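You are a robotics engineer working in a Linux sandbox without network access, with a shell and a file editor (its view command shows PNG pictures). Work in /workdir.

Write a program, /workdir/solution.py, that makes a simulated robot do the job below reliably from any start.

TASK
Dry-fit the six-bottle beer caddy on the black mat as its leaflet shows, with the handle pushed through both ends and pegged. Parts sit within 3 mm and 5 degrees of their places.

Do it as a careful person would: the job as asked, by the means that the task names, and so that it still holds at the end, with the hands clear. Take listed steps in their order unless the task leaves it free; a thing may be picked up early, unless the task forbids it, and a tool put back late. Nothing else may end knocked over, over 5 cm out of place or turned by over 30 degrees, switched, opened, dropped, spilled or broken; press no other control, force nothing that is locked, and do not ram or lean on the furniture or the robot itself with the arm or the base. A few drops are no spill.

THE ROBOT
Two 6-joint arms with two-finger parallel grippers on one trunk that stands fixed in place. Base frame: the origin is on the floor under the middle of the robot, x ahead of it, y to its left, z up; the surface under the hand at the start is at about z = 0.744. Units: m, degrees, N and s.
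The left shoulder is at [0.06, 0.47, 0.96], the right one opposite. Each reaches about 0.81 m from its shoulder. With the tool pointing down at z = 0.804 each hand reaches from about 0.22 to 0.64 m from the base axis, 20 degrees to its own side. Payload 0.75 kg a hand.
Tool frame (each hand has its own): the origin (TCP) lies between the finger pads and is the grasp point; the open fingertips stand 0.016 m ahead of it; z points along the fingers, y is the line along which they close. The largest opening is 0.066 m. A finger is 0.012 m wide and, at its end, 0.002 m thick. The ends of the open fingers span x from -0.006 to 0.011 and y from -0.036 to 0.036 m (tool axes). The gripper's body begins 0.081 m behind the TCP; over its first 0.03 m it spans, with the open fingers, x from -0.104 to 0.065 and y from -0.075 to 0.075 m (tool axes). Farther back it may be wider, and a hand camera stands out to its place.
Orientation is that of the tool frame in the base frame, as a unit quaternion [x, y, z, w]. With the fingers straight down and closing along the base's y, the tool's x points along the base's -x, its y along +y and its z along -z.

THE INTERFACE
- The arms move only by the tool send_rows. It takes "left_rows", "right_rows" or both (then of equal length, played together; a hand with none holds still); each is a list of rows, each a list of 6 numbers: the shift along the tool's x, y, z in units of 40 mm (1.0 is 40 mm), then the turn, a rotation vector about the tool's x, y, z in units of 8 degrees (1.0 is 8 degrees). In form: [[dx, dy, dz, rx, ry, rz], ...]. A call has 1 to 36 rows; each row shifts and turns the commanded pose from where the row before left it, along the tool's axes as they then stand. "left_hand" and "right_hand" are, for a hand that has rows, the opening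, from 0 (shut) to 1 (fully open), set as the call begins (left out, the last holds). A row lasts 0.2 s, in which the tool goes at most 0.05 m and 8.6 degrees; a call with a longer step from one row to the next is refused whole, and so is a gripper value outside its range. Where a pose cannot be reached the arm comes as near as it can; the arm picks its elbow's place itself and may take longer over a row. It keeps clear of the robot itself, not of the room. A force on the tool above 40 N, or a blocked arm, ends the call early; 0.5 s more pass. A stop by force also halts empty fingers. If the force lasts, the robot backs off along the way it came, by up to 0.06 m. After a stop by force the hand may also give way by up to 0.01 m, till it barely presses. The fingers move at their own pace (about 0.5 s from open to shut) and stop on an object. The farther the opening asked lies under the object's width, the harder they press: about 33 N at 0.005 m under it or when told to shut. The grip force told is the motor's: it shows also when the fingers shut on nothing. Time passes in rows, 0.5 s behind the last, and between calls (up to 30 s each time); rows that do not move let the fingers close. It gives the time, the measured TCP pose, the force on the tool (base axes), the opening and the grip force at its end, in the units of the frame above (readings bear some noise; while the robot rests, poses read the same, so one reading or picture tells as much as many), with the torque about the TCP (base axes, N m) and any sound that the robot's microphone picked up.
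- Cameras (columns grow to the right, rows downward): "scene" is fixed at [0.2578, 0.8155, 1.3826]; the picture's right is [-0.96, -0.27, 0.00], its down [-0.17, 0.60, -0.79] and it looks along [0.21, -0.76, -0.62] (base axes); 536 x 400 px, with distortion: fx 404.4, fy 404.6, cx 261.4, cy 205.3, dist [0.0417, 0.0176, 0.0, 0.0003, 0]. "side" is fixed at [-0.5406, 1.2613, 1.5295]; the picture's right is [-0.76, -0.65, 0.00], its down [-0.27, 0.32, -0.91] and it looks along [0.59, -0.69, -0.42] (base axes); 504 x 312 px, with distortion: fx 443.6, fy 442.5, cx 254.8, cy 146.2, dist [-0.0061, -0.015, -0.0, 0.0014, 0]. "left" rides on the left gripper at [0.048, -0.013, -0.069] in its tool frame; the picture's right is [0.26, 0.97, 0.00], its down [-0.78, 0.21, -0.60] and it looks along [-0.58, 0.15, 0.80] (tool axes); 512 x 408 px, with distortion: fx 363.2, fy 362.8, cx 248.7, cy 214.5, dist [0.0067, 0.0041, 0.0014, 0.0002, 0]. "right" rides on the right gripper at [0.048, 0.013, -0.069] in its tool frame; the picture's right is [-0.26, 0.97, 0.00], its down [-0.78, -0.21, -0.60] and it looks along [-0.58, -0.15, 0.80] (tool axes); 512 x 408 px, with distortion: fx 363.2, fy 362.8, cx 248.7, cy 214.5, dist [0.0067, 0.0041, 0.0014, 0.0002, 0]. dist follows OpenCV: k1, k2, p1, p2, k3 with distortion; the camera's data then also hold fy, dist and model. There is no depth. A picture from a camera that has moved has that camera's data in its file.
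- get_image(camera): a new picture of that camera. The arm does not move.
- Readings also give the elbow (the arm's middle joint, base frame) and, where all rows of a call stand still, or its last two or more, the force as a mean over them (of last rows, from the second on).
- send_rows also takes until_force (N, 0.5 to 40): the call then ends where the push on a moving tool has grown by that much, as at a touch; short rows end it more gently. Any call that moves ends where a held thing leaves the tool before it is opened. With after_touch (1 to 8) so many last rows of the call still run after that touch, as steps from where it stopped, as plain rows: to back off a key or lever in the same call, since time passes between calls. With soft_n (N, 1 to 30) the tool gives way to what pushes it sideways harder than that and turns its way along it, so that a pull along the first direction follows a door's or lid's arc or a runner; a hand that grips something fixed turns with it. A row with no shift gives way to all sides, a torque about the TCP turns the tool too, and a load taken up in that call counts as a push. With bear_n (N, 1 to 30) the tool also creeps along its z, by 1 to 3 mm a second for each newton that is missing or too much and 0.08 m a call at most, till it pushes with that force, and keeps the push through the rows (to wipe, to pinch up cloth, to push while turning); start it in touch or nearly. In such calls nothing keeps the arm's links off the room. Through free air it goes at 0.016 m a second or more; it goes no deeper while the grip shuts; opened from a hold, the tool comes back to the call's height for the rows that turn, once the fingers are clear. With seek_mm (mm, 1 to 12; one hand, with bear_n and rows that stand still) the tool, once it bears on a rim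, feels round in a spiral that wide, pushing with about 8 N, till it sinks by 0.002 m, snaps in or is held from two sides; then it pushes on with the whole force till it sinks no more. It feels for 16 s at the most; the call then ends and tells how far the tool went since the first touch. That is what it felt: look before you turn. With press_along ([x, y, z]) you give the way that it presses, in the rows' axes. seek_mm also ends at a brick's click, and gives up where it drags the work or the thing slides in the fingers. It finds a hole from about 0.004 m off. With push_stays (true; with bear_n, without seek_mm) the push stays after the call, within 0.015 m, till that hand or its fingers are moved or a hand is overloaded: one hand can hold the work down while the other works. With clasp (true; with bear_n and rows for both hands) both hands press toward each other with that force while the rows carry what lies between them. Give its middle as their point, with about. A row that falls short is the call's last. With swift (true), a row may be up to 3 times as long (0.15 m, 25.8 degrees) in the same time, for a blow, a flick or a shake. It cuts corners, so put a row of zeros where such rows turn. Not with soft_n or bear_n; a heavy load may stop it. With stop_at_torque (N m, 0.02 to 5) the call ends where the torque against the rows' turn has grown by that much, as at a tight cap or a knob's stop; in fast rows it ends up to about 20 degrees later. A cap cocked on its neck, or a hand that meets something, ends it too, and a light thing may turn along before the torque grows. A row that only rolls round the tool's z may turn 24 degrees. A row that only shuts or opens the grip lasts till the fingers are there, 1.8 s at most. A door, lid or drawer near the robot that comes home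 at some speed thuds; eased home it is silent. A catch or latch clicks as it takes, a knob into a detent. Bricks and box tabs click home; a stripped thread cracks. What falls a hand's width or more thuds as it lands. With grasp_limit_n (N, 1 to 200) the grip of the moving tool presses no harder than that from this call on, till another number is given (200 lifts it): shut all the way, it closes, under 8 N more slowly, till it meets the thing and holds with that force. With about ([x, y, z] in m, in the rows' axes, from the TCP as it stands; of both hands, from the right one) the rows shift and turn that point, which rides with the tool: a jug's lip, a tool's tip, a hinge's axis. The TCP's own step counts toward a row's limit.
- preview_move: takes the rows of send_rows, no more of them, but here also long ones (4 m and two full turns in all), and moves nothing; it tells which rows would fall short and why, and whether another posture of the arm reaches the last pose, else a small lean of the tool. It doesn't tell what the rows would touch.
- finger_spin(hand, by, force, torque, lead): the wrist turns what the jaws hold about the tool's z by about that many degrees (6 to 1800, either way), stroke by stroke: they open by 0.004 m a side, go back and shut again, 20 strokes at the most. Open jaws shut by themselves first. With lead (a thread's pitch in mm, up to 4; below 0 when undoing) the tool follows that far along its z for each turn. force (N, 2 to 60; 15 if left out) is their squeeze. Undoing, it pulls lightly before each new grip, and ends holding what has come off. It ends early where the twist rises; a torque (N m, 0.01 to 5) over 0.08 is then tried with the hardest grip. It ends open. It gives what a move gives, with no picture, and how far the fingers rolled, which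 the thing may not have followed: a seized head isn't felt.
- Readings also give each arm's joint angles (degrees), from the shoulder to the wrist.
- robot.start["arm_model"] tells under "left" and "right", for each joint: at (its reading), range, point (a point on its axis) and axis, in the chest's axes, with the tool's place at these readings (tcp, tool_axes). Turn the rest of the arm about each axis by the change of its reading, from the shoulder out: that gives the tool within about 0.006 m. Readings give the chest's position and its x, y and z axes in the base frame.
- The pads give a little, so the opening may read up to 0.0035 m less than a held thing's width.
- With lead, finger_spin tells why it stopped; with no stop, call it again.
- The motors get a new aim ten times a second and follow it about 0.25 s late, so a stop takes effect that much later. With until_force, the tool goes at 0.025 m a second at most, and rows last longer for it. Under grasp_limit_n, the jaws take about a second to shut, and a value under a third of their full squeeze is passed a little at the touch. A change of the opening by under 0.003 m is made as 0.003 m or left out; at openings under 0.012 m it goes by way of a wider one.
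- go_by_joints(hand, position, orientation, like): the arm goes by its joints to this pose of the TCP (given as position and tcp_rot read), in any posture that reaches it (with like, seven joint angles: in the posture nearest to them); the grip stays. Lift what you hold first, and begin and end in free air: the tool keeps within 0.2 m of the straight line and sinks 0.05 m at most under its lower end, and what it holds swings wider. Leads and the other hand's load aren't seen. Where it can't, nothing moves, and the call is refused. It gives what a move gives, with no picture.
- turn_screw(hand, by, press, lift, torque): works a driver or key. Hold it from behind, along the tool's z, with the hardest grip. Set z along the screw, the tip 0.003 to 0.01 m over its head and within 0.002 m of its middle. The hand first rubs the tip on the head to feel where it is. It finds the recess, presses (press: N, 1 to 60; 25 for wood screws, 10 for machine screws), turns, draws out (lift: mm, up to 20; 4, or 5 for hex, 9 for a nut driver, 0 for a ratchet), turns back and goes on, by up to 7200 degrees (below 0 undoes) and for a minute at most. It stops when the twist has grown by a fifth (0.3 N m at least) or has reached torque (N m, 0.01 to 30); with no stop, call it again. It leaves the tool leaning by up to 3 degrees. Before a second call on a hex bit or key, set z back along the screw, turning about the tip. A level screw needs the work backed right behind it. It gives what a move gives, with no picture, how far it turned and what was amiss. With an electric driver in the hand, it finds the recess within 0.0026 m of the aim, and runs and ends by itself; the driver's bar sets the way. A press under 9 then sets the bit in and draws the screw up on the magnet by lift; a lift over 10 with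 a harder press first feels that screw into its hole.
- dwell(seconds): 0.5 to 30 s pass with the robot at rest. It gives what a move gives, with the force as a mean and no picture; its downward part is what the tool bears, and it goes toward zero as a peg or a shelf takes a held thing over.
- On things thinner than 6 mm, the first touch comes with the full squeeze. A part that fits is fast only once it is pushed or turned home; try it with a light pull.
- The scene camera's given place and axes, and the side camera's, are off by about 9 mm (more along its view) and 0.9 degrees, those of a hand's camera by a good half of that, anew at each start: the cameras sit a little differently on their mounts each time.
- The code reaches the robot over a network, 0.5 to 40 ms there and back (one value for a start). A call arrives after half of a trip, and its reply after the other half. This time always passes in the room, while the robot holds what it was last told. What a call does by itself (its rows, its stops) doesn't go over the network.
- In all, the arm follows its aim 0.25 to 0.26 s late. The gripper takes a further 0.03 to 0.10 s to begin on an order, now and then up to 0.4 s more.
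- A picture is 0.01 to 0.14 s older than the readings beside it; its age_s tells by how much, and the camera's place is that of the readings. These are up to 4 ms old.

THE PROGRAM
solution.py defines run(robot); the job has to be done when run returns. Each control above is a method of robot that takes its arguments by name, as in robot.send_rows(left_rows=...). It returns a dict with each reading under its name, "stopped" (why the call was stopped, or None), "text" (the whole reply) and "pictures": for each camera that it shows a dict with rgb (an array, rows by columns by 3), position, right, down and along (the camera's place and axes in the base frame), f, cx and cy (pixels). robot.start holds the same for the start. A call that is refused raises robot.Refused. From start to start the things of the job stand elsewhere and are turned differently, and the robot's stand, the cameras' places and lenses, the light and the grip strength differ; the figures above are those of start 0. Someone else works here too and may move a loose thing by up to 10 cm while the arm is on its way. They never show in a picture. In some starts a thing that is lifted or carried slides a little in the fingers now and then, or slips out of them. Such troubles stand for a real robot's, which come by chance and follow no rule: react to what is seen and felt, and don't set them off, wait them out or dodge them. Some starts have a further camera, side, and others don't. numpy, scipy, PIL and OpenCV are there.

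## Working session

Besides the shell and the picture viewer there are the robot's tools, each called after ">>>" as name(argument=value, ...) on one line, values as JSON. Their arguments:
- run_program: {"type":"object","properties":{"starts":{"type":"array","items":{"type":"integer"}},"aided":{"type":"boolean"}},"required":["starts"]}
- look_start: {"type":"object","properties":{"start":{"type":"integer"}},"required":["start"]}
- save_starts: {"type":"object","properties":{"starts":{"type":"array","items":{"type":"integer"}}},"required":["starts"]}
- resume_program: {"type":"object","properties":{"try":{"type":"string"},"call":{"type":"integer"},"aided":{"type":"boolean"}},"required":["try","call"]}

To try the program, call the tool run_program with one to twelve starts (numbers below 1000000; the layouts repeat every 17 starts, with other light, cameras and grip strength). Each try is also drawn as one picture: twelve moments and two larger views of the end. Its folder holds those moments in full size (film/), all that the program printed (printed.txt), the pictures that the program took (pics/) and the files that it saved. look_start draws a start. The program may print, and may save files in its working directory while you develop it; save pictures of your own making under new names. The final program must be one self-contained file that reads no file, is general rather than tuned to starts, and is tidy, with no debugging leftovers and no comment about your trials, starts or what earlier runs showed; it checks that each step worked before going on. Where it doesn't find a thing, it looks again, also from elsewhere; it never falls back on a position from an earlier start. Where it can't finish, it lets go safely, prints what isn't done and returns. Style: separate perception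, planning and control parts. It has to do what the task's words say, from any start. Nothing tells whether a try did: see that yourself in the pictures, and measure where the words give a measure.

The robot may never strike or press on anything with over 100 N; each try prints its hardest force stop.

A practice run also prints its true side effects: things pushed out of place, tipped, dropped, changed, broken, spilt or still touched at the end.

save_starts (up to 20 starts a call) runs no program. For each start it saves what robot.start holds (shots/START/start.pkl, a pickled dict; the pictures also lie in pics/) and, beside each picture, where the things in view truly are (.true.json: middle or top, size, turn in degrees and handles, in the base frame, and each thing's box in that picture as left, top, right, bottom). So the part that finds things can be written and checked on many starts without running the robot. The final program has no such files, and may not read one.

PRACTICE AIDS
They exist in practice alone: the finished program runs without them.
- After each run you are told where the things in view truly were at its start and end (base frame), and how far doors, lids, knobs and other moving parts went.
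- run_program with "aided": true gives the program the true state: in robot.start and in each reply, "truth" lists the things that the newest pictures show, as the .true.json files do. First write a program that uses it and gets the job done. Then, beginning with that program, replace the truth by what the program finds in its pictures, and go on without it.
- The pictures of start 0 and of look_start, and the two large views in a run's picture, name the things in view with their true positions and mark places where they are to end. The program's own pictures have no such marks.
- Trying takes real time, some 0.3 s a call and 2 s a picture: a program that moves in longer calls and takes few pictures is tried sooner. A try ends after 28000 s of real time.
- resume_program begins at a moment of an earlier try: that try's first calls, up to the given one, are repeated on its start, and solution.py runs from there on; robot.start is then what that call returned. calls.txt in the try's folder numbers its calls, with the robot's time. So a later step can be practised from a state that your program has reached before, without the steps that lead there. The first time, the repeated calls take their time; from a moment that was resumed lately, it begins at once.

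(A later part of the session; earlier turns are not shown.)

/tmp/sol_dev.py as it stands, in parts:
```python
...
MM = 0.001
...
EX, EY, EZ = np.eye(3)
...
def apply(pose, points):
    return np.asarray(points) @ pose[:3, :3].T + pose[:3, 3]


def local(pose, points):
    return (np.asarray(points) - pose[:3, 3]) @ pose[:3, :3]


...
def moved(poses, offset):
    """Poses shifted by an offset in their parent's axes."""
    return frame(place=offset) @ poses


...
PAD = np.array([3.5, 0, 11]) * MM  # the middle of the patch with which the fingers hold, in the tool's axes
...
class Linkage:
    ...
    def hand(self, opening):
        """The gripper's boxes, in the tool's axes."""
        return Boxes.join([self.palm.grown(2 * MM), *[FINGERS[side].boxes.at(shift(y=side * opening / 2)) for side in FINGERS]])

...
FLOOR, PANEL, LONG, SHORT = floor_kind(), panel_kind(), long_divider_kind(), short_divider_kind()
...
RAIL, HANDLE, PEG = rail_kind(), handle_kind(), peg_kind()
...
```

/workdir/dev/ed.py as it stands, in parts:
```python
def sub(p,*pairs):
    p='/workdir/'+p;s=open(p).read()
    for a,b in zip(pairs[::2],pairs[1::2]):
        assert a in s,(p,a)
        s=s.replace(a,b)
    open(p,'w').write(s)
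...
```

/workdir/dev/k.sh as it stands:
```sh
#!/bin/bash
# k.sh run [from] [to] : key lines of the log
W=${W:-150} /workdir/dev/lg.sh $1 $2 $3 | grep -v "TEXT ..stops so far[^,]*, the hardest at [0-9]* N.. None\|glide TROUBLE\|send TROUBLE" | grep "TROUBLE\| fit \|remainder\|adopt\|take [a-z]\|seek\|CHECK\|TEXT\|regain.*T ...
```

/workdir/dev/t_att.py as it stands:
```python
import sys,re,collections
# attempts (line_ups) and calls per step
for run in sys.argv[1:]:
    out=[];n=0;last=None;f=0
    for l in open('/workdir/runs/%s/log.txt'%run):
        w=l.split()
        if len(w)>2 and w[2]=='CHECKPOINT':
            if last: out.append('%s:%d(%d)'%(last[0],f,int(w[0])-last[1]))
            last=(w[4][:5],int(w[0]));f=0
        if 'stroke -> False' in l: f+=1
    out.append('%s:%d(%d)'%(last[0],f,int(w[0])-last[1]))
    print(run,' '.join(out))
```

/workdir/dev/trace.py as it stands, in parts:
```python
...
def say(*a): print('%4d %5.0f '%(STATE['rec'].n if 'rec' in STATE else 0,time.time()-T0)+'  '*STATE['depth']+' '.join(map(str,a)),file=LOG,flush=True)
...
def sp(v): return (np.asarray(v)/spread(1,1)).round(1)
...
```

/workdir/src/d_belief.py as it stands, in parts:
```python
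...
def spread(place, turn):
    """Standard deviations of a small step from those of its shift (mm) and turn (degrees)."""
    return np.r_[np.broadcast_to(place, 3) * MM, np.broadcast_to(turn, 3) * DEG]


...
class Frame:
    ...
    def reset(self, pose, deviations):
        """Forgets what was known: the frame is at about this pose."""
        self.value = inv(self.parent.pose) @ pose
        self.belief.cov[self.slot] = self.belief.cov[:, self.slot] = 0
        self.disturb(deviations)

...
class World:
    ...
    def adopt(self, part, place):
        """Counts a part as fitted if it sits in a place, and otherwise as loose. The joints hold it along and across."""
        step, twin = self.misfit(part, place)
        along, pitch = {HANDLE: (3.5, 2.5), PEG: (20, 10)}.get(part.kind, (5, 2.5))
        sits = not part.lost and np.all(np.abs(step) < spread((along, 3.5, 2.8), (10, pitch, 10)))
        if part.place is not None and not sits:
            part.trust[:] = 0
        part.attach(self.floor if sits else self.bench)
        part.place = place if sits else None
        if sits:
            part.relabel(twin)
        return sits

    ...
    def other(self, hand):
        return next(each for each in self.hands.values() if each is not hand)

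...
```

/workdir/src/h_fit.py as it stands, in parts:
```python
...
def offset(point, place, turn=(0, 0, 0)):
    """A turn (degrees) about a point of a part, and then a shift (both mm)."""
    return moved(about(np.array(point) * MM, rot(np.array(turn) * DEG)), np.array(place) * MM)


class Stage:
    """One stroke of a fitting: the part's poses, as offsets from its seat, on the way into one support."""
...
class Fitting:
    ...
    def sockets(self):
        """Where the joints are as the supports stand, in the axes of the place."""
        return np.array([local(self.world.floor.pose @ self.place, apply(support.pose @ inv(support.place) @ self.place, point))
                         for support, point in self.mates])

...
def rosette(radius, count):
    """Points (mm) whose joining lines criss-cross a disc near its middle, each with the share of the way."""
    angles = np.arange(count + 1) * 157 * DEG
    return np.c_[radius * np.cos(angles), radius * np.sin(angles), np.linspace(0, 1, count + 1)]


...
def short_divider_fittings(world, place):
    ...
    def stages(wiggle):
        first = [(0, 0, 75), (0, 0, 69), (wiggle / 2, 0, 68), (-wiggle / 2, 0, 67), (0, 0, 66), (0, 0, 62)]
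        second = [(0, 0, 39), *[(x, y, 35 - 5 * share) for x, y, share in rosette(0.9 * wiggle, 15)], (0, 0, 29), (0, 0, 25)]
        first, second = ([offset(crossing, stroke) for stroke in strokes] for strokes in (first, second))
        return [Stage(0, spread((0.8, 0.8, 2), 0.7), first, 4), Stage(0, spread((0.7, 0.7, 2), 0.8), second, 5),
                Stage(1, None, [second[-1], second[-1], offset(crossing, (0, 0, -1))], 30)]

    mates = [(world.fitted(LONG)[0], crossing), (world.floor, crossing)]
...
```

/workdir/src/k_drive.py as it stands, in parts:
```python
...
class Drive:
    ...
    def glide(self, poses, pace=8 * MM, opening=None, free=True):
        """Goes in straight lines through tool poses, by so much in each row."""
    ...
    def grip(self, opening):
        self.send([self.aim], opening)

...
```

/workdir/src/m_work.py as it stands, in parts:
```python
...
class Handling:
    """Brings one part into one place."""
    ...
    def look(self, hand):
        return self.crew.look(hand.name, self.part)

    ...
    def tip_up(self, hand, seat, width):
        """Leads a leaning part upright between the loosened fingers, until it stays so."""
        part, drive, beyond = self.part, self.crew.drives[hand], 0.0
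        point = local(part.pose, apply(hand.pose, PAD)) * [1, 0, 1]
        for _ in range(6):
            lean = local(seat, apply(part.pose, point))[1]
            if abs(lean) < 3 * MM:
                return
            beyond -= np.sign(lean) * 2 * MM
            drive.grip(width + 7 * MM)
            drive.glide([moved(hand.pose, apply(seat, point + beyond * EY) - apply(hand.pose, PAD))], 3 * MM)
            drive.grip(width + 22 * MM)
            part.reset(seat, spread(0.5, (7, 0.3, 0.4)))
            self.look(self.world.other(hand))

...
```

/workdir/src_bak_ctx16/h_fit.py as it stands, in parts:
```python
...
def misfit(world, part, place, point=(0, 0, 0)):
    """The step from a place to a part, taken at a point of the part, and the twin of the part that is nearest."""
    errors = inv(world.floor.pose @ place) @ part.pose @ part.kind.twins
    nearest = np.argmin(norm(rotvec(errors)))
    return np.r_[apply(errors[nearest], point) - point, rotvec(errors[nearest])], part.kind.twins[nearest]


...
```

```bash
cd /workdir; sed -n 150,308p src/e_track.py
```

```text
    def lay(self, frames, firm=None):
        """Fits the frames' edges to the picture, and keeps the result as far as the picture bears it out."""
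        saved, step = self.belief.save(), np.zeros(len(self.belief.cov))

        def move_to(new):
            self.belief.restore(saved)
            self.belief.correct(new)
            return new

        searched = False
        for blur in (4, 2.5):
            found = self.search(frames, firm, step, blur)
            if found is not None:
                step, searched = move_to(found), True
        for sigmas in ((2.5, 2, 1.5), (1.5, 1.1, 0.9)):
            seen, start = self.probe(frames, firm), step
            if len(seen) < 2:
                move_to(0 * step)
                return False
            for sigma in sigmas:
                step = self.solve(seen, start, sigma)
            move_to(step)
        for k, evidence in enumerate(self.weigh(seen, len(frames))):
            doubted = evidence.margin < (np.array([10, 5, 5, 5]) if searched and len(frames) == 1 else -3)
            seen.keep((seen.owner != k) | np.all(seen.axis[:, doubted] < 0.3, 1))
        if len(seen) < 2 or sum(self.weigh(seen, len(frames)), Evidence()).margin[0] < (10 if searched else 0):
            move_to(0 * step)
            return False
        move_to(self.solve(seen, start, 0.8))
        self.belief.cov = self.belief.narrowed(seen.rows, seen.weight)
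        return True

    def absorb(self):
        """Takes the picture in. While it matches poorly, other ways to lay the edges are tried."""
        saved, tries = self.belief.save(), []
        for _ in range(3):
            self.belief.restore(saved)
            self.lay_all()
            total = self.total(self.evidence)
            tries.append((total.margin[0], self.belief.save()))
            if total.support[0] > (0.4 if self.name in HANDS else 0.3):
                return
        self.belief.restore(max(tries, key=lambda each: each[0])[1])
        self.assess()

    def lay_all(self):
        """Lays the edges that stand firmly together, and the loose ones body by body, the plainest first."""
        bodies = self.world.present()
        seen = self.stretches(bodies, spacing=25, margin=-10)
        firm, loose = (np.bincount(seen.owner, seen.length * mask, len(bodies)) for mask in (seen.firm, ~seen.firm))
        groups = [(amount / 2, [body], False) for body, amount in zip(bodies, loose)]
        for root in {body.root: None for body in bodies}:
            family = [k for k, body in enumerate(bodies) if (body.root is root and firm[k] > 0) or body.parent is root]
            groups.append((firm[family].sum(), [bodies[k] for k in family], True))
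        for amount, frames, still in sorted(groups, key=lambda group: -group[0]):
            if amount > 10:
                self.lay(frames, still)
        self.assess()

    def assess(self):
        bodies = self.world.present()
        self.evidence = dict(zip(bodies, self.weigh(self.probe(bodies), len(bodies))))
        to_bench = inv(self.world.bench.pose)
        carried = [body.boxes.grown(1.5 * MM) for body in bodies if isinstance(body.parent, Hand)]
        self.eye, self.screens = to_bench @ self.camera.pose, Boxes.join([self.arms(), *carried]).at(to_bench)

    def arms(self):
        fingers = [shape.boxes.at(pose) for hand in self.world.hands.values() for shape, pose in hand.fingers()]
        return Boxes.join([self.solids()[1], *fingers]).grown(1.5 * MM)

    def total(self, bodies):
        return sum((self.evidence[body] for body in bodies), Evidence())

    def refind(self, body, share, sunk=0.0):
        """Looks for a body, and for what is fitted to it, within a share of its play, and so far down between the pads."""
        frames, held, (play, at) = self.world.family(body), isinstance(body.parent, Hand), body.play()
        saved, last, before, overall = self.belief.save(), body.pose, self.total(frames), self.total(self.evidence)
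        body.value = inv(body.parent.pose) @ moved(last, sunk * (at[2, 1] * at[:3, 1] - EZ))
        body.disturb(play * share, at)
        if self.lay(frames) and self.world.possible(body, 4 * MM):
            self.assess()
            after = self.total(frames)
            gain = min(after.margin[0] - max(before.margin[0], 0), self.total(self.evidence).margin[0] - overall.margin[0])
            unproven = held and body.may_slide and abs(gap(last, body.pose)[0]) > 3.5 * MM and after.votes[1] < 1.2
            if after.support[0] > (0.27 if after.votes[1] > 2 else 0.35) and not (after.against or unproven) and gain > 15:
                self.refound.append(body)
                return True
        self.belief.restore(saved)
        self.assess()
        return False

    def regain(self, body):
        """Looks near its last place for a body that is not there. If it is held, very near first, and then where it would slide."""
        searches = [(0.35, 0), (1, 0), (0.8, 18 * MM), (0.8, 34 * MM)] if isinstance(body.parent, Hand) else [(1, 0)]
        return any(self.refind(body, *search) for search in searches)

    def slide(self, body):
        """Shifts a long part along its length if the picture shows that it ends elsewhere."""
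        clue = Clue(self.picture, self.camera.pose, self.arms(), [each for each in self.world.present() if each is not body])
        shifts = np.arange(-100, 101, 2) * MM
        steps = frame(place=np.outer(shifts, EX))
        scores = clue.score(Marks(body.shape.edges, body.shape.soft, 1200), body.pose @ steps, 2.5)
        if body.parent is not self.world.bench or body.value[2, 3] > 0.15:  # only what lies about can have gone far
            scores = scores - 100 * (shifts / (40 * MM)) ** 2
        if scores.max() < max(scores[49:52].max(), 0) + 25:
            return
        saved, before = self.belief.save(), self.evidence[body]
        body.value = body.value @ steps[np.argmax(scores)]
        body.disturb(spread((5, 0.5, 0.5), 0.3))
        self.lay([body])
        self.assess()
        after = self.evidence[body]
        if after.support[0] > 0.3 and after.votes[:2].sum() > before.votes[:2].sum() + 1 and not after.against:
            self.refound.append(body)
        else:
            self.belief.restore(saved)
            self.assess()

    def bore_vote(self, handle, quarters):
        """1 if one of these faces of the handle shows a dark spot where a bore would be, less than 0 if it plainly shows none."""
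        eye, rings = self.camera.pose, np.array([np.c_[circle(0, 0, radius, 12), np.zeros(12)] for radius in (2.2 * MM, 6.8 * MM)])
        spots = frame(place=[np.array([end * BORE + x, y, 9]) * MM for end in (1, -1) for x in range(-5, 6) for y in (-1, 0, 1)])
        spots = (inv(eye) @ handle.pose @ frame(rx(np.array(quarters) * 90 * DEG))[:, None] @ spots).reshape(-1, 4, 4)
        places, points = spots[:, :3, 3], np.array([apply(spot, rings) for spot in spots])
        sizes = -9 * MM * self.picture.focal[0] * np.sum(places * spots[:, :3, 2], 1) / norm(places) ** 2
        points = points[(sizes > 3.2) & (places[:, 2] > 0.03) & self.picture.inside(self.picture.project(points)).all((1, 2))]
        if not len(points):
            return 0
        screens = Boxes.join([self.arms(), *[body.boxes for body in self.world.present() if body is not handle]])
        shown = np.isinf(screens.entry(eye[:3, 3], apply(eye, points).reshape(-1, 3))).reshape(len(points), -1).all(1)
        light = np.log(self.picture.sample(self.picture.project(points)).sum(-1) + 20)
        darkness = np.max(shown * (np.percentile(light[:, 1], 25, 1) - np.percentile(light[:, 0], 60, 1)))
        return 1 if darkness > 0.4 else -0.4 * (darkness < 0.15 and shown.sum() > 30 and self.evidence[handle].votes[1] > 0)

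    def regain_parts(self, recent):
        free = [part for part in self.evidence if part.kind and (part.place is None or part.kind in (PANEL, LONG, PEG) or part is recent)]
        for part in sorted(free, key=lambda each: self.evidence[each].margin[0]):
            if self.evidence[part].against:
                self.regain(part)
        return self.total(self.evidence).margin[0]

    def review(self, recent=None):
        """Looks again for the parts that can shift, or for the whole caddy, if the picture speaks against them."""
        caddy, saved = self.total(self.world.family(self.world.floor)), self.belief.save()
        margin = self.regain_parts(recent)
        if caddy.margin[0] < 0.08 * caddy.amount[0] - 10:
            unmoved = self.belief.save()
            self.belief.restore(saved)
            self.assess()
            if not self.regain(self.world.floor) or self.regain_parts(recent) < margin + 30:
                self.belief.restore(unmoved)
                self.assess()
        for body in self.evidence:
            if body.may_slide and (body is recent or body.place is not None):
                self.slide(body)
            if body.kind is HANDLE and body.place is None and self.evidence[body].support[0] > 0.3:
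                body.bored = np.clip(body.bored + self.bore_vote(body, (0, 2)) - self.bore_vote(body, (1, 3)), -2, 2)
        for body, evidence in self.evidence.items():
            body.trust = np.full(2, 0.5) if body in self.refound else np.clip(body.trust + evidence.votes[:2], -1, 3)
```

```bash
cd /workdir; cat dev/inj1.py; cat dev/ex6.py; cat build.py; cat dev/ed.py
```

```text
_leave=Handling.leave;_once=[]
def _bad(H,hand,width):
    if H.part.kind is PALE and H.part.place is not None and not _once:
        _once.append(1);d=H.crew.drives[hand]
        d.glide([moved(hand.pose,np.array([-6,-20,2])*MM)],4*MM,free=False);d.grip(14*MM);d.glide([moved(hand.pose,np.array([0,-15,25])*MM)],4*MM,free=False)
        d.drift=np.inf;d.sync();H.world.floor.disturb(spread((6,6,0),(0,0,2.5)));raise Trouble('injected stop')
    return _leave(H,hand,width)
Handling.leave=_bad
def run(robot):
    cfg=eval(open('/workdir/dev/cfg').read());R=Rec(robot,cfg.get('call',0))
    try:
        if cfg.get('run'):
            J,first=restore('/workdir/runs/%s/ck/%d.pkl'%(cfg['run'],cfg['call']));J.sightings=[]
        else: J,first=Job(R),0
        STATE['world']=J.world;steps=J.steps();persist=Job.persist
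        def traced(J,*step):
            k=next((k for k,s in enumerate(steps) if s is not None and len(s)==len(step) and all(a is b or a==b if not isinstance(a,np.ndarray) else a is b for a,b in zip(s[:4],step))),None)
            if k is not None: checkpoint((J,k),'%d %s'%(k,step[1].name if len(step)>1 else step[0].__name__))
            return persist(J,*step)
        Job.persist=traced;Job.steps=lambda J:steps[first:cfg.get('until',99)]
        J.run()
        for p in J.world.fitted(): say('END',nm(p),sp(gap(p.place,p.value) if p.kind is not FLOOR else gap(J.world.mat.pose@ON_MAT,p.pose)),'trust %s'%p.trust)
    except Exception: traceback.print_exc()
    print('calls',R.n,'wait %.0f total %.0f'%(R.wait,time.time()-T0))
# build.py [dev files...] -> solution.py
import sys,glob
src=''.join(open(f).read().rstrip('\n')+'\n' for f in sorted(glob.glob('src/*.py')))
if __name__=='__main__':
    for f in sys.argv[1:]: src+='\n\n'+open(f).read()
    open('solution.py','w').write(src);print(len(src.splitlines()),'lines')
def sub(p,*pairs):
    p='/workdir/'+p;s=open(p).read()
    for a,b in zip(pairs[::2],pairs[1::2]):
        assert a in s,(p,a)
        s=s.replace(a,b)
    open(p,'w').write(s)
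def between(p,a,b,new):
    p='/workdir/'+p;s=open(p).read();i=s.index(a);j=s.index(b,i+1) if b else len(s)
    open(p,'w').write(s[:i]+new+s[j:])
```

```bash
cd /workdir; cp -r src src_bak_ctx19; python3 - <<'E'
exec(open('dev/ed.py').read())
sub('src/h_fit.py',
'''        second = [(0, 0, 39), *[(x, y, 35 - 5 * share) for x, y, share in rosette(0.9 * wiggle, 15)], (0, 0, 29), (0, 0, 25)]
        first, second = ([offset(crossing, stroke) for stroke in strokes] for strokes in (first, second))
        return [Stage(0, spread((0.8, 0.8, 2), 0.7), first, 4), Stage(0, spread((0.7, 0.7, 2), 0.8), second, 5),
                Stage(1, None, [second[-1], second[-1], offset(crossing, (0, 0, -1))], 30)]
''','''        upright = np.diff(made.sockets(), axis=0)[0, 0] / MM
        feeling = [(x + upright * share ** 2 / 2, y, 35 - 5 * share) for x, y, share in rosette(0.9 * wiggle, 15)]
        second = [(0, 0, 39), *feeling, (0.7 * upright, 0, 29), (upright, 0, 25)]
        third = [(0, 0, 25), (0, 0, 25), (0, 0, -1)]
        first, second, third = ([offset(crossing, stroke) for stroke in strokes] for strokes in (first, second, third))
        return [Stage(0, spread((0.8, 0.8, 2), 0.7), first, 4),
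                Stage(0, spread((0.7, 0.7, 2), 0.8), second, 5, play=4 + abs(upright)), Stage(1, None, third, 30)]
''')
sub('src/m_work.py','''        for _ in range(6):
            lean = local(seat, apply(part.pose, point))[1]
            if abs(lean) < 3 * MM:''','''        for _ in range(8):
            lean = local(seat, apply(part.pose, point))[1]
            if abs(lean) < 1.8 * MM:''')
E
cat > dev/inj3.py <<'E'
def _tip(H,hand,seat,width):
    part,drive=H.part,H.crew.drives[hand]
    point=local(part.pose,apply(hand.pose,PAD))*[1,0,1];side=1 if hand.opening*1e4%2<1 else -1
    drive.grip(width+7*MM)
    drive.glide([moved(hand.pose,apply(seat,point+side*9*MM*EY)-apply(hand.pose,PAD))],3*MM)
    drive.grip(width+30*MM)
    part.reset(seat,spread(0.5,(7,0.3,0.4)));H.look(H.world.other(hand));say('INJ side',side,sp(H.world.misfit(part,LONG.places[0])[0]))
Handling.tip_up=_tip
E
echo "dict(until=6)" > dev/cfg; python3 build.py dev/inj3.py dev/trace.py dev/ex6.py
```

```text
3660 lines
```

>>> run_program(starts=[198,202,203,204])

```text
start 198: the program ran to its end; ended at 764 s after 405 calls; force stops 0; side effects: none; picture: runs/062_start198/film.png
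truly, at the start (base frame, m): caddy floor middle [0.552, -0.102, 0.751], turned -90.0 degrees; end panel middle [0.505, -0.432, 0.874], turned 0.0 degrees; pale slat middle [0.419, 0.295, 0.763], turned 0.0 degrees; red slat middle [0.419, 0.127, 0.763], turned 0.0 degrees; pale slat middle [0.419, 0.211, 0.763], turned 0.0 degrees; top rail middle [0.35, -0.102, 0.757], turned -90.0 degrees; short divider middle [0.505, -0.307, 0.781], turned 0.0 degrees; handle peg middle [0.6, 0.2, 0.77], turned -99.0 degrees; end panel middle [0.505, -0.496, 0.874], turned 0.0 degrees; pale slat middle [0.419, 0.253, 0.763], turned 0.0 degrees; red slat middle [0.419, 0.085, 0.763], turned 0.0 degrees; pale slat middle [0.419, 0.169, 0.763], turned 0.0 degrees; top rail middle [0.409, -0.102, 0.757], turned -93.0 degrees; short divider middle [0.505, -0.367, 0.781], turned 0.0 degrees; handle peg middle [0.477, 0.065, 0.765], turned -130.0 degrees; long divider middle [0.335, -0.393, 0.786], turned -90.0 degrees
truly, at the end (base frame, m): caddy floor middle [0.551, -0.102, 0.751], turned -94.0 degrees; end panel middle [0.544, -0.214, 0.872], turned -4.0 degrees; pale slat middle [0.419, 0.295, 0.763], turned 0.0 degrees; red slat middle [0.419, 0.127, 0.763], turned 0.0 degrees; pale slat middle [0.419, 0.211, 0.763], turned 0.0 degrees; top rail middle [0.35, -0.102, 0.757], turned -90.0 degrees; short divider middle [0.549, -0.137, 0.795], turned -4.0 degrees; handle peg middle [0.6, 0.2, 0.77], turned -99.0 degrees; end panel middle [0.558, 0.01, 0.872], turned 176.0 degrees; pale slat middle [0.419, 0.253, 0.763], turned 0.0 degrees; red slat middle [0.419, 0.085, 0.763], turned 0.0 degrees; pale slat middle [0.419, 0.169, 0.763], turned 0.0 degrees; top rail middle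 [0.409, -0.102, 0.757], turned -93.0 degrees; short divider middle [0.505, -0.367, 0.781], turned 0.0 degrees; handle peg middle [0.477, 0.065, 0.765], turned -130.0 degrees; long divider middle [0.551, -0.101, 0.792], turned 86.0 degrees
Trouble: the end panel does not go in
Trouble: the long divider does not sit in its place
Trouble: the long divider does not sit in its place
Trouble: the long divider does not sit in its place
Trouble: the long divider does not sit in its place
Trouble: the long divider does not sit in its place
Not done: one short divider is not fitted; one red slat is not fitted; one red slat is not fitted; one pale slat is not fitted; one pale slat is not fitted; one pale slat is not fitted; one pale slat is not fitted; one top rail is not fitted; one top rail is not fitted; one handle is not fitted; one peg is not fitted; one peg is not fitted
calls 405 wait 333 total 430

start 202: the program ran to its end; ended at 376 s after 195 calls; force stops 0; side effects: none; picture: runs/062_start202/film.png
truly, at the start (base frame, m): caddy floor middle [0.552, -0.002, 0.751], turned -90.0 degrees; end panel middle [0.505, -0.332, 0.874], turned 0.0 degrees; pale slat middle [0.475, 0.446, 0.748], turned 17.0 degrees; red slat middle [0.419, 0.227, 0.763], turned 0.0 degrees; pale slat middle [0.419, 0.311, 0.763], turned 0.0 degrees; top rail middle [0.35, -0.002, 0.757], turned -90.0 degrees; short divider middle [0.505, -0.207, 0.781], turned 0.0 degrees; handle peg middle [0.34, 0.15, 0.766], turned -91.0 degrees; end panel middle [0.505, -0.395, 0.874], turned 0.0 degrees; pale slat middle [0.419, 0.353, 0.763], turned 0.0 degrees; red slat middle [0.419, 0.185, 0.763], turned 0.0 degrees; pale slat middle [0.419, 0.269, 0.763],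 turned 0.0 degrees; top rail middle [0.412, -0.002, 0.757], turned -90.0 degrees; short divider middle [0.505, -0.267, 0.781], turned 0.0 degrees; handle peg middle [0.665, 0.269, 0.766], turned 9.0 degrees; long divider middle [0.335, -0.292, 0.786], turned -90.0 degrees
truly, at the end (base frame, m): caddy floor middle [0.552, -0.002, 0.751], turned -93.0 degrees; end panel middle [0.547, -0.114, 0.872], turned -3.0 degrees; pale slat middle [0.475, 0.446, 0.748], turned 17.0 degrees; red slat middle [0.419, 0.227, 0.763], turned 0.0 degrees; pale slat middle [0.419, 0.311, 0.763], turned 0.0 degrees; top rail middle [0.35, -0.002, 0.757], turned -90.0 degrees; short divider middle [0.55, -0.037, 0.795], turned -4.0 degrees; handle peg middle [0.34, 0.15, 0.766], turned -91.0 degrees; end panel middle [0.558, 0.11, 0.872], turned 177.0 degrees; pale slat middle [0.419, 0.353, 0.763], turned 0.0 degrees; red slat middle [0.419, 0.185, 0.763], turned 0.0 degrees; pale slat middle [0.419, 0.269, 0.763], turned 0.0 degrees; top rail middle [0.412, -0.002, 0.757], turned -90.0 degrees; short divider middle [0.505, -0.267, 0.781], turned 0.0 degrees; handle peg middle [0.665, 0.269, 0.766], turned 9.0 degrees; long divider middle [0.552, -0.001, 0.792], turned 87.0 degrees
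Not done: one short divider is not fitted; one red slat is not fitted; one red slat is not fitted; one pale slat is not fitted; one pale slat is not fitted; one pale slat is not fitted; one pale slat is not fitted; one top rail is not fitted; one top rail is not fitted; one handle is not fitted; one peg is not fitted; one peg is not fitted
calls 195 wait 153 total 214

start 203: the program ran to its end; ended at 1001 s after 592 calls; force stops 0; side effects: none; picture: runs/062_start203/film.png
truly, at the start (base frame, m): caddy floor middle [0.552, -0.002, 0.751], turned -90.0 degrees; end panel middle [0.505, -0.332, 0.874], turned 0.0 degrees; pale slat middle [0.419, 0.395, 0.763], turned 0.0 degrees; red slat middle [0.419, 0.226, 0.763], turned 0.0 degrees; pale slat middle [0.419, 0.311, 0.763], turned 0.0 degrees; top rail middle [0.35, -0.002, 0.757], turned -90.0 degrees; short divider middle [0.505, -0.207, 0.781], turned 0.0 degrees; handle peg middle [0.571, 0.341, 0.77], turned 0.0 degrees; end panel middle [0.505, -0.396, 0.874], turned 0.0 degrees; pale slat middle [0.419, 0.353, 0.763], turned 0.0 degrees; red slat middle [0.419, 0.185, 0.763], turned 0.0 degrees; pale slat middle [0.419, 0.269, 0.763], turned 0.0 degrees; top rail middle [0.412, -0.002, 0.757], turned -90.0 degrees; short divider middle [0.505, -0.267, 0.781], turned 0.0 degrees; handle peg middle [0.653, 0.21, 0.766], turned 96.0 degrees; long divider middle [0.335, -0.293, 0.786], turned -90.0 degrees
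truly, at the end (base frame, m): caddy floor middle [0.551, -0.004, 0.751], turned -94.0 degrees; end panel middle [0.544, -0.116, 0.872], turned -4.0 degrees; pale slat middle [0.419, 0.395, 0.763], turned 0.0 degrees; red slat middle [0.419, 0.226, 0.763], turned 0.0 degrees; pale slat middle [0.419, 0.311, 0.763], turned 0.0 degrees; top rail middle [0.35, -0.002, 0.757], turned -90.0 degrees; short divider middle [0.505, -0.207, 0.781], turned 0.0 degrees; handle peg middle [0.571, 0.341, 0.77], turned 0.0 degrees; end panel middle [0.558, 0.108, 0.872], turned 176.0 degrees; pale slat middle [0.419, 0.353, 0.763], turned 0.0 degrees; red slat middle [0.419, 0.185, 0.763], turned 0.0 degrees; pale slat middle [0.419, 0.269, 0.763], turned 0.0 degrees; top rail middle [0.412, -0.002, 0.757], turned -90.0 degrees; short divider middle [0.505, -0.267, 0.781], turned 0.0 degrees; handle peg middle [0.653, 0.21, 0.766], turned 96.0 degrees; long divider middle [0.543, -0.003, 0.791], turned -94.0 degrees
Trouble: the long divider does not sit in its place
Trouble: the long divider does not sit in its place
Trouble: the long divider does not sit in its place
Trouble: the long divider does not sit in its place
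Trouble: the long divider does not sit in its place
Trouble: the long divider does not sit in its place
Trouble: the long divider does not sit in its place
Trouble: the long divider does not sit in its place
Trouble: the long divider does not sit in its place
Trouble: the long divider does not sit in its place
Trouble: the long divider does not sit in its place
Trouble: the long divider does not sit in its place
Trouble: the long divider does not sit in its place
Trouble: the long divider does not sit in its place
Giving up: too many tries have failed
Not done: one long divider is not fitted; one short divider is not fitted; one short divider is not fitted; one red slat is not fitted; one red slat is not fitted; one pale slat is not fitted; one pale slat is not fitted; one pale slat is not fitted; one pale slat is not fitted; one top rail is not fitted; one top rail is not fitted; one handle is not fitted; one peg is not fitted; one peg is not fitted
calls 592 wait 417 total 570

start 204: the program ran to its end; ended at 456 s after 244 calls; force stops 0; side effects: none; picture: runs/062_start204/film.png
truly, at the start (base frame, m): caddy floor middle [0.552, -0.002, 0.751], turned -90.0 degrees; end panel middle [0.505, -0.332, 0.874], turned 0.0 degrees; pale slat middle [0.419, 0.395, 0.763], turned 0.0 degrees; red slat middle [0.419, 0.226, 0.763], turned 0.0 degrees; pale slat middle [0.419, 0.311, 0.763], turned 0.0 degrees; top rail middle [0.35, -0.002, 0.757], turned -90.0 degrees; short divider middle [0.505, -0.207, 0.781], turned 0.0 degrees; handle peg middle [0.581, 0.373, 0.77], turned -92.0 degrees; end panel middle [0.505, -0.396, 0.874], turned 0.0 degrees; pale slat middle [0.413, 0.436, 0.753], turned -4.0 degrees; red slat middle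 [0.419, 0.185, 0.763], turned 0.0 degrees; pale slat middle [0.419, 0.269, 0.763], turned 0.0 degrees; top rail middle [0.412, -0.002, 0.757], turned -90.0 degrees; short divider middle [0.505, -0.267, 0.781], turned 0.0 degrees; handle peg middle [0.586, 0.175, 0.77], turned 101.0 degrees; long divider middle [0.335, -0.293, 0.786], turned -90.0 degrees
truly, at the end (base frame, m): caddy floor middle [0.552, -0.002, 0.751], turned -94.0 degrees; end panel middle [0.545, -0.114, 0.872], turned -4.0 degrees; pale slat middle [0.419, 0.395, 0.763], turned 0.0 degrees; red slat middle [0.419, 0.226, 0.763], turned 0.0 degrees; pale slat middle [0.419, 0.311, 0.763], turned 0.0 degrees; top rail middle [0.35, -0.002, 0.757], turned -90.0 degrees; short divider middle [0.55, -0.037, 0.795], turned -4.0 degrees; handle peg middle [0.581, 0.373, 0.77], turned -92.0 degrees; end panel middle [0.56, 0.11, 0.872], turned 176.0 degrees; pale slat middle [0.413, 0.436, 0.753], turned -4.0 degrees; red slat middle [0.419, 0.185, 0.763], turned 0.0 degrees; pale slat middle [0.419, 0.269, 0.763], turned 0.0 degrees; top rail middle [0.412, -0.002, 0.757], turned -90.0 degrees; short divider middle [0.505, -0.267, 0.781], turned 0.0 degrees; handle peg middle [0.586, 0.175, 0.77], turned 101.0 degrees; long divider middle [0.552, -0.001, 0.792], turned -94.0 degrees
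Trouble: the long divider does not sit in its place
Not done: one short divider is not fitted; one red slat is not fitted; one red slat is not fitted; one pale slat is not fitted; one pale slat is not fitted; one pale slat is not fitted; one pale slat is not fitted; one top rail is not fitted; one top rail is not fitted; one handle is not fitted; one peg is not fitted; one peg is not fitted
calls 244 wait 196 total 280
```

```bash
cd /workdir; for r in 198 202 204; do echo == $r; grep -E "INJ|CHECKPOINT [56]|remainder|adopt -> \('(long|short)" runs/062_start$r/log.txt | sed -n '/INJ/,$p' | cut -c1-150 | sed 's/  */ /g' | tail -14; done
```

```text
== 198
 305 328 adopt -> ('long_divider0', np.False_, array([ 0.1, 1.6, 0.3, 13.5, -0. , -0. ]))
 306 330 adopt -> ('long_divider0', np.False_, array([ 0.3, 1.3, 0.3, 13.5, -0. , 0. ]))
 333 355 remainder -> 0.9 of 5.0 astray 1.8 off [-0.5 1.8 0.7 0.4 0. -0.2]
 337 358 INJ side -1 [-0.2 0.6 0.2 12.2 -0.2 -0.6]
 342 363 adopt -> ('long_divider0', np.False_, array([-0.4, 0.1, 0.3, 12.4, -0. , 0.1]))
 343 364 adopt -> ('long_divider0', np.False_, array([ 0.4, -0.5, 0.3, 12.3, -0.1, 0. ]))
 361 385 remainder -> 1.0 of 5.0 astray 1.7 off [-0.7 1.6 0.8 0.7 0. -0.4]
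 365 388 INJ side -1 [-0.6 -0.3 0.5 12.1 -0.1 -0.1]
 368 389 adopt -> ('long_divider0', np.True_, array([-0.3, -1.1, -1.1, 5.7, -0. , -0.2]))
 368 389 CHECKPOINT 5 short divider 368
 387 410 remainder -> 0.4 of 4.0 astray 1.6 off [ 1.2 -1. 0.4 -0.1 -0.1 -0.3]
 394 422 remainder -> -0.7 of 5.0 astray 8.6 off [-8.5 -1.4 -0.7 -0.3 0.2 -0.3]
 399 425 remainder -> 0.7 of 30.0 astray 1.3 off [ 1.2 0.7 0.7 0.1 -0.1 -0.2]
 402 428 adopt -> ('short_divider0', np.True_, array([ 0.8, 1.1, 0.5, 0. , -0.1, -0.3]))
== 202
 152 178 INJ side 1 [ -0.8 0.1 0.4 -10. 0.3 0.6]
 155 180 adopt -> ('long_divider0', np.True_, array([-1.1, 0.5, 0.7, -2.5, 0. , 0. ]))
 155 180 CHECKPOINT 5 short divider 155
 176 197 remainder -> 1.6 of 4.0 astray 1.7 off [ 1.7 -0.3 1.6 0.1 -0.4 0.2]
 183 207 remainder -> -1.1 of 5.0 astray 9.6 off [ 9.5 -0.4 -1.1 0.1 0.2 -0. ]
 189 210 remainder -> 2.9 of 30.0 astray 1.5 off [-0.8 1. 2.9 0.1 -0.5 -0.1]
 192 212 adopt -> ('short_divider0', np.True_, array([ 0.4, 0. , -0.7, 0.4, -0.1, -0.1]))
== 204
 154 188 INJ side -1 [ 0.3 -0.7 0.3 12.1 -0.2 -0.5]
 160 193 adopt -> ('long_divider0', np.False_, array([ 0.1, 0.5, 0.4, 13.2, -0. , -0.1]))
 168 212 adopt -> ('long_divider0', np.False_, array([-0.1, 0.6, 0.3, 13.1, -0. , -0.1]))
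 191 235 remainder -> 1.3 of 5.0 astray 1.3 off [ 1. 1.1 0.9 0.1 -0. 0.1]
 195 237 INJ side -1 [ 0.6 0.6 0.2 12.6 0.1 0.7]
 198 239 adopt -> ('long_divider0', np.True_, array([ 0.6, -0.3, -1. , 8.3, 0.2, 1. ]))
 198 239 CHECKPOINT 5 short divider 198
 218 257 remainder -> 1.8 of 4.0 astray 2.8 off [ 2.6 -0.9 1.8 -0.1 -0.2 -0.2]
 231 270 remainder -> 1.8 of 5.0 astray 8.2 off [-8.2 0.2 1.9 0.2 -0.2 -0.1]
 237 274 remainder -> 3.1 of 30.0 astray 1.1 off [ 1.2 -0.3 3.1 0.1 -0.3 0. ]
 240 278 adopt -> ('short_divider0', np.True_, array([ 1.1, -0.3, -0.6, -0.1, -0.1, -0.1]))
```

```bash
cd /workdir; python3 - <<'E'
exec(open('dev/ed.py').read())
sub('src/d_belief.py','''        along, pitch = {HANDLE: (3.5, 2.5), PEG: (20, 10)}.get(part.kind, (5, 2.5))
        sits = not part.lost and np.all(np.abs(step) < spread((along, 3.5, 2.8), (10, pitch, 10)))''',
'''        along, lean, pitch = {HANDLE: (3.5, 10, 2.5), PEG: (20, 10, 10), LONG: (5, 16, 2.5)}.get(part.kind, (5, 10, 2.5))
        sits = not part.lost and np.all(np.abs(step) < spread((along, 3.5, 2.8), (lean, pitch, 10)))''')
E
W=150 dev/k.sh 062_start198 0 170 | head -50
```

```text
0 CHECKPOINT 0 survey 0
8 seek peg0
12 seek -> (False, '[477. 165. 766.] x[ 0.34 -0.82 0.45] z[0.01 0.48 0.88]')
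12 seek peg1
12 seek -> (False, '[602. 303. 774.] x[-0.31 0.95 0.06] z[-0.12 -0.1 0.99]')
12 CHECKPOINT 1 set_floor 12
12 take floor0 right c[125. 0. -3.] tilt 38 head 0 q[ 33. 41. 97. -66. 21. 91.] cost 166.0
28 take floor0 left c[-125. 0. -3.] tilt 37 head -2 q[ 51. 65. 45. -37. 49. 68.] cost 163.5
46 take floor0 right c[125. 0. -3.] tilt 38 head -5 q[ 35. 40. 98. -65. 26. 97.] cost 160.6
62 take floor0 left c[-125. 0. -3.] tilt 37 head -4 q[ 49. 66. 43. -35. 48. 64.] cost 164.4
81 CHECKPOINT 2 end panel 81
81 take end_panel0 right c[ 0. 0. 190.] tilt 38 head -1 q[ 6. -0. 118. -10. 25. 14.] cost 0.2
83 regain -> ('end_panel0', True)
88 fit end_panel0 f0.0 right c[ 2. 0. 191.] tilt 38 head -4 q[ 36. 21. 89. -34. 45. 59.] cost 1.0
98 rem 10.3 a 6.1 off [ 4.7 2.5 10.6 -0.2 -1. 0.2]
105 rem 10.4 a 4.8 off [ 2.9 2.6 10.7 0.1 -1. 0.7]
114 rem 10.4 a 4.8 off [ 2.6 2.9 10.7 0.2 -0.9 0.7]
126 rem 10.8 a 5.8 off [ 2.5 4.1 11.2 0.2 -0.8 1.1]
128 fit TROUBLE the end panel does not go in
129 fit end_panel0 f0.0 right c[ 6. 0. 192.] tilt 39 head -3 q[ 36. 21. 89. -35. 43. 60.] cost 1.1
138 rem 10.6 a 6.5 off [ 3.8 4.1 11. 0.2 -0.8 0.5]
145 rem 2.4 a 2.5 off [-0.2 -2.4 2.2 -0.9 0.1 0.1]
148 rem 2.3 a 0.3 off [ 0.1 -0.4 2.3 0.1 0.2 0.3]
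151 fit -> (([ 0.1, -0.2, -0. , 0.1, 0.1, 0.2]), 'floor', ([-0.7, -2. , 0.9, 0.2, 0. , -3.5]))
151 adopt -> ('end_panel0', T, ([ 0.1, -0.2, -0. , 0.1, 0.1, 0.2]))
151 CHECKPOINT 3 end panel 151
151 take end_panel1 right c[ 0. 0. 190.] tilt 30 head -1 q[ -5. 2. 112. 3. 36. -7.] cost 0.2
156 regain -> ('end_panel1', True)
161 take end_panel1 left c[ 0. 0. 130.] tilt 68 head -107 q[46. 21. 92. 78. 56. 75.] cost 1.5
169 fit end_panel1 f0.0 left c[ -0. 0. 128.] tilt 67 head -4 q[ 56. 53. 63. -82. 47. -75.] cost 1.5
```

```bash
cd /workdir; grep -n -iE "stopp|slipp|Trouble" runs/061_start201/log.txt | cut -c1-220; python3 dev/t_att.py 061_start201 061_start196
```

```text
93:  40   184   TEXT ['stopped in row 1 (right hand): the force on the tool passed its limit at 40 N (the readings are from after the stop); the commanded pose is now the measured one'] stopped in row 1 (right hand): the
94:  41   184   send TROUBLE the right arm was stopped: stopped in row 1 (right hand): the force on the tool passed its limit at 40 N (the readings are from after the stop); the commanded pose is now the measured one
95:  41   184   grip TROUBLE the right arm was stopped: stopped in row 1 (right hand): the force on the tool passed its limit at 40 N (the readings are from after the stop); the commanded pose is now the measured one
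96:  41   184   drag TROUBLE the right arm was stopped: stopped in row 1 (right hand): the force on the tool passed its limit at 40 N (the readings are from after the stop); the commanded pose is now the measured one
513: 307   453 TEXT ['stopped in row 4 (left hand): the held thing left the tool; the commanded pose is now the measured one'] stopped in row 4 (left hand): the held thing left the tool; the commanded pose is now the mea
514: 308   453 send TROUBLE the pale slat slipped out of the left hand
515: 308   453 glide TROUBLE the pale slat slipped out of the left hand
604: 363   512   approach TROUBLE the red slat is not where it was
605: 363   512   take TROUBLE the red slat is not where it was
061_start201 surve:0(27) set_f:0(33) end:0(24) end:0(38) long:0(49) short:0(42) short:0(43) pale:0(44) pale:0(38) red:0(51) red:0(22) pale:0(42) pale:0(23) top:0(50) top:0(33) handl:0(96) peg:0(38) peg:0(30) centr:0(6)
061_start196 surve:0(22) set_f:0(66) end:0(23) end:0(39) long:0(29) short:0(41) short:8(145) pale:0(31) pale:0(34) red:0(43) red:0(21) pale:0(33) pale:0(31) top:0(30) top:0(38) handl:0(85) peg:0(38) peg:0(35) centr:0(7)
```

```bash
cd /workdir; sed -n 66,125p runs/061_start201/log.txt | sed 's/  */ /g' | cut -c1-200; sed -n 94p runs/061_start201/log.txt | cut -c200-700
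```

```text
 23 144 look -> left floor0 1294/0.68 long_divider0 146/0.47 short_divider0 63/0.54 red_slat0 1107/0.72 red_slat1 832/0.75 pale_slat0 496/0.91 top_rail0 764/0.56 top_rail1 487/0.52 handle0 96/0.52 peg
 23 144 inspect -> trust [0. 0.]
 23 152 best -> [333. 419. 761.] x[ 0.87 -0.49 0.06] z[-0.08 -0.03 1. ] score 13 wit 0 [(3, 5), (1, 7), (0, 0), (0, 0), (0, 0), (0, 0), (0, 0), (0, 0), (0, 0), (0, 0), (0, 0), (0, 0), (0, 0), (0, 0), 
 23 152 sweep 171
 24 154 travel -> 3 corners q[-13. 21. 103. -15. 68. 120.] left err [1.9 0. 3.5] 0.6 lead [-0.11 -1.51 -0.49 -0.27 -0.13 0.07] F [ 1. 0. -7.] w 66.1
 25 155 look -> left 
 25 163 best -> [330. 429. 766.] x[-0.99 0.15 0.03] z[0.04 0.01 1. ] score 206 wit 1 [(2, 10), (-5, 15), (0, 0), (0, 0), (0, 0), (0, 0), (0, 0), (0, 0), (0, 0), (0, 0), (0, 0), (0, 0), (0, 0), (0, 0),
 25 163 inspect peg1 trust [0. 0.]
 25 164 best -> left promise 1.54
 26 166 travel -> 3 corners q[-43. -0. 141. 38. 56. -58.] left err [2.8 0.6 0.4] 0.6 lead [-0.44 -1.26 0.21 0.18 0.28 -0.34] F [ 6. 6. -4.] w 66.1
 27 167 look -> left red_slat1 176/0.84 pale_slat0 306/0.73 pale_slat1 519/0.65 pale_slat2 811/0.68 pale_slat3 904/0.63
 27 167 inspect -> trust [0. 0.]
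 27 176 best -> [330. 429. 766.] x[-0.98 0.18 0.03] z[0.04 0.01 1. ] score 340 wit 2 [(2, 10), (-4, 21), (0, 0), (0, 0), (0, 0), (0, 0), (0, 0), (0, 0), (0, 0), (0, 0), (0, 0), (0, 0), (0, 0), (0, 0),
 27 176 seek -> (False, '[330. 429. 766.] x[-0.98 0.18 0.03] z[0.04 0.01 1. ]')
 27 176 CHECKPOINT 1 set_floor 27
 27 176 drag right
 27 176 take floor0 right c[125. 0. -3.] tilt 38 head 0 q[ 51. 63. 49. -39. 48. 72.] cost 166.8
 29 178 travel -> 2 corners q[ 55. 49. 65. -40. 50. 76.] right err [1.3 0. 0.4] 0.5 lead [ 0.37 -0.64 -0.09 -1.24 -0.58 1.01] F [ -9. -13. 4.] w 66.1
 30 178 look -> right floor0 1414/0.71 short_divider0 278/0.54
 31 179 glide -> right err [-0.8 -1.4 0.5] 0.6 lead [-0.23 -0.34 -1.1 0.25 -0.19 -0.33] F [-10. -12. 6.] w 21.6
 32 180 look -> right floor0 1309/0.68
 33 180 glide -> right err [-1.3 0.6 -0.3] 0.5 lead [-0.41 -0.46 -0.8 0.29 -0.08 -0.2 ] F [-15. -18. 7.] w 21.3
 33 180 settle [-1.2 -0.6 0.6 -0.1 0.1 0.5]
 33 180 settle -> [-1.2 -0.6 0.6 -0.1 0.1 0.5]
 34 180 take -> [ 0.7 0. -0.2 0. 0.2 -0. ]
 35 181 glide -> right err [-4.2 0.8 -4.8] 0.9 lead [-0.54 -2.21 -0.34 -0.32 -0.25 -0.99] F [ 3. 6. -7.] w 13.7
 39 183 glide -> right err [ 0.9 -1.4 0.6] 0.4 lead [ 0.36 -0.61 0.51 -0.71 -0.93 0.8 ] F [-16. -20. 10.] w 13.7
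 40 184 TEXT ['stopped in row 1 (right hand): the force on the tool passed its limit at 40 N (the readings are from after the stop); the commanded pose is now the measured one'] stopped in row 1 (righ
 41 184 send TROUBLE the right arm was stopped: stopped in row 1 (right hand): the force on the tool passed its limit at 40 N (the readings are from after the stop); the commanded pose is now the meas
 41 184 grip TROUBLE the right arm was stopped: stopped in row 1 (right hand): the force on the tool passed its limit at 40 N (the readings are from after the stop); the commanded pose is now the meas
 41 184 drag TROUBLE the right arm was stopped: stopped in row 1 (right hand): the force on the tool passed its limit at 40 N (the readings are from after the stop); the commanded pose is now the meas
 41 184 recover 
 41 185 best -> left promise 0.24
 43 186 travel -> 2 corners q[ 18. 19. 115. 62. 43. -57.] left err [-1.7 -1.8 -0.3] 0.4 lead [-0.39 -0.02 -0.84 0.65 -0.05 -0.69] F [-8. 4. 4.] w 66.1
 44 186 look -> left floor0 1819/0.71 short_divider0 252/0.54 short_divider1 126/0.48 top_rail0 302/0.55
 44 186 drag right
 44 186 drag -> ('floor', array([2.4, 3.4, 0.2, 0. , 0. , 1.6]))
 44 186 drag left
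 44 186 take floor0 left c[-125. 0. -3.] tilt 38 head 2 q[ 35. 41. 97. -65. 24. 94.] cost 160.8
 45 187 travel -> 3 corners q[ 39. 26. 108. -58. 29. 90.] left err [ 3.3 -0.1 1.4] 0.5 lead [ 0.21 -0.39 -0.27 -0.44 -0.07 0.69] F [-4. 2. 6.] w 66.1
 46 188 look -> left floor0 1263/0.74 red_slat0 499/0.68 red_slat1 250/0.70
 47 188 glide -> left err [-0.9 -0.3 -0.2] 0.3 lead [-0.08 -0.34 -0.77 0.01 -0.17 0.13] F [-7. 5. 7.] w 21.0
 48 189 look -> left floor0 1288/0.70 red_slat0 205/0.78
 49 189 glide -> left err [-0.6 -0.9 0.1] 0.2 lead [-0.09 -0.34 -0.65 -0.28 -0.1 0.59] F [-12. 8. 7.] w 20.7
 49 189 settle [-0.5 0.9 0.5 -0.1 -0.1 -0.2]
 49 189 settle -> [-0.5 0.9 0.5 -0.1 -0.1 -0.2]
 50 190 take -> [ 0.3 -0. -0.1 0. 0.4 0. ]
 51 191 glide -> left err [-2.7 -0.8 -4.8] 0.6 lead [-0.06 -2.29 -0.02 -0.8 0.55 0.45] F [ 10. -8. -14.] w 13.7
 55 193 glide -> left err [-1.3 -0.2 0.4] 0.2 lead [-0.01 -0.14 -0.15 -0.65 0.33 0.62] F [ 2. -2. 4.] w 13.7
 56 193 grip -> left lead [ 0.16 -0.26 -0.15 -0.37 0.35 0.41] F [ 0. -1. 5.] w 21.6
 57 194 glide -> left err [-0.5 1.1 -1.3] 0.1 lead [ 0.09 -1.9 -0.13 0.14 0.27 -0.18] F [ 9. -7. -10.] w 21.6
 57 195 best -> left promise 0.51
 59 197 travel -> 3 corners q[20. 37. 81. 52. 51. 94.] left err [ 0.6 -0.5 -0.9] 0.3 lead [-0.06 -0.7 -0.36 0.61 -0. 0.06] F [-14. 4. 2.] w 66.1
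 60 198 look -> left floor0 2197/0.76 top_rail0 833/0.58 top_rail1 235/0.53
 60 198 drag -> ('floor', array([ 0.6, -2. , 1.1, 0.1, 0.1, 3.4]))
 60 198 CHECKPOINT 2 end panel 60
 60 198 plan -> [('right', 0.0)]
 60 198 take end_panel0 right c[ 0. 0. 160.] tilt 75 head 1 q[ 44. 21. 123. -122. 52. -30.] cost 0.0
 61 200 travel -> 3 corners q[ 56. 11. 135. -112. 58. -33.] right err [-0.2 0.8 0.8] 0.4 lead [-0.37 -1.66 0.26 -0.51 -0.22 -0.43] F [ 3. 9. -8.] w 65.8
 62 201 look -> right floor0 114/0.51 end_panel0 1698/0.59 end_panel1 1145/0.58 short_divider0 248/0.52 short_divider1 546/0.66
e measured one
```

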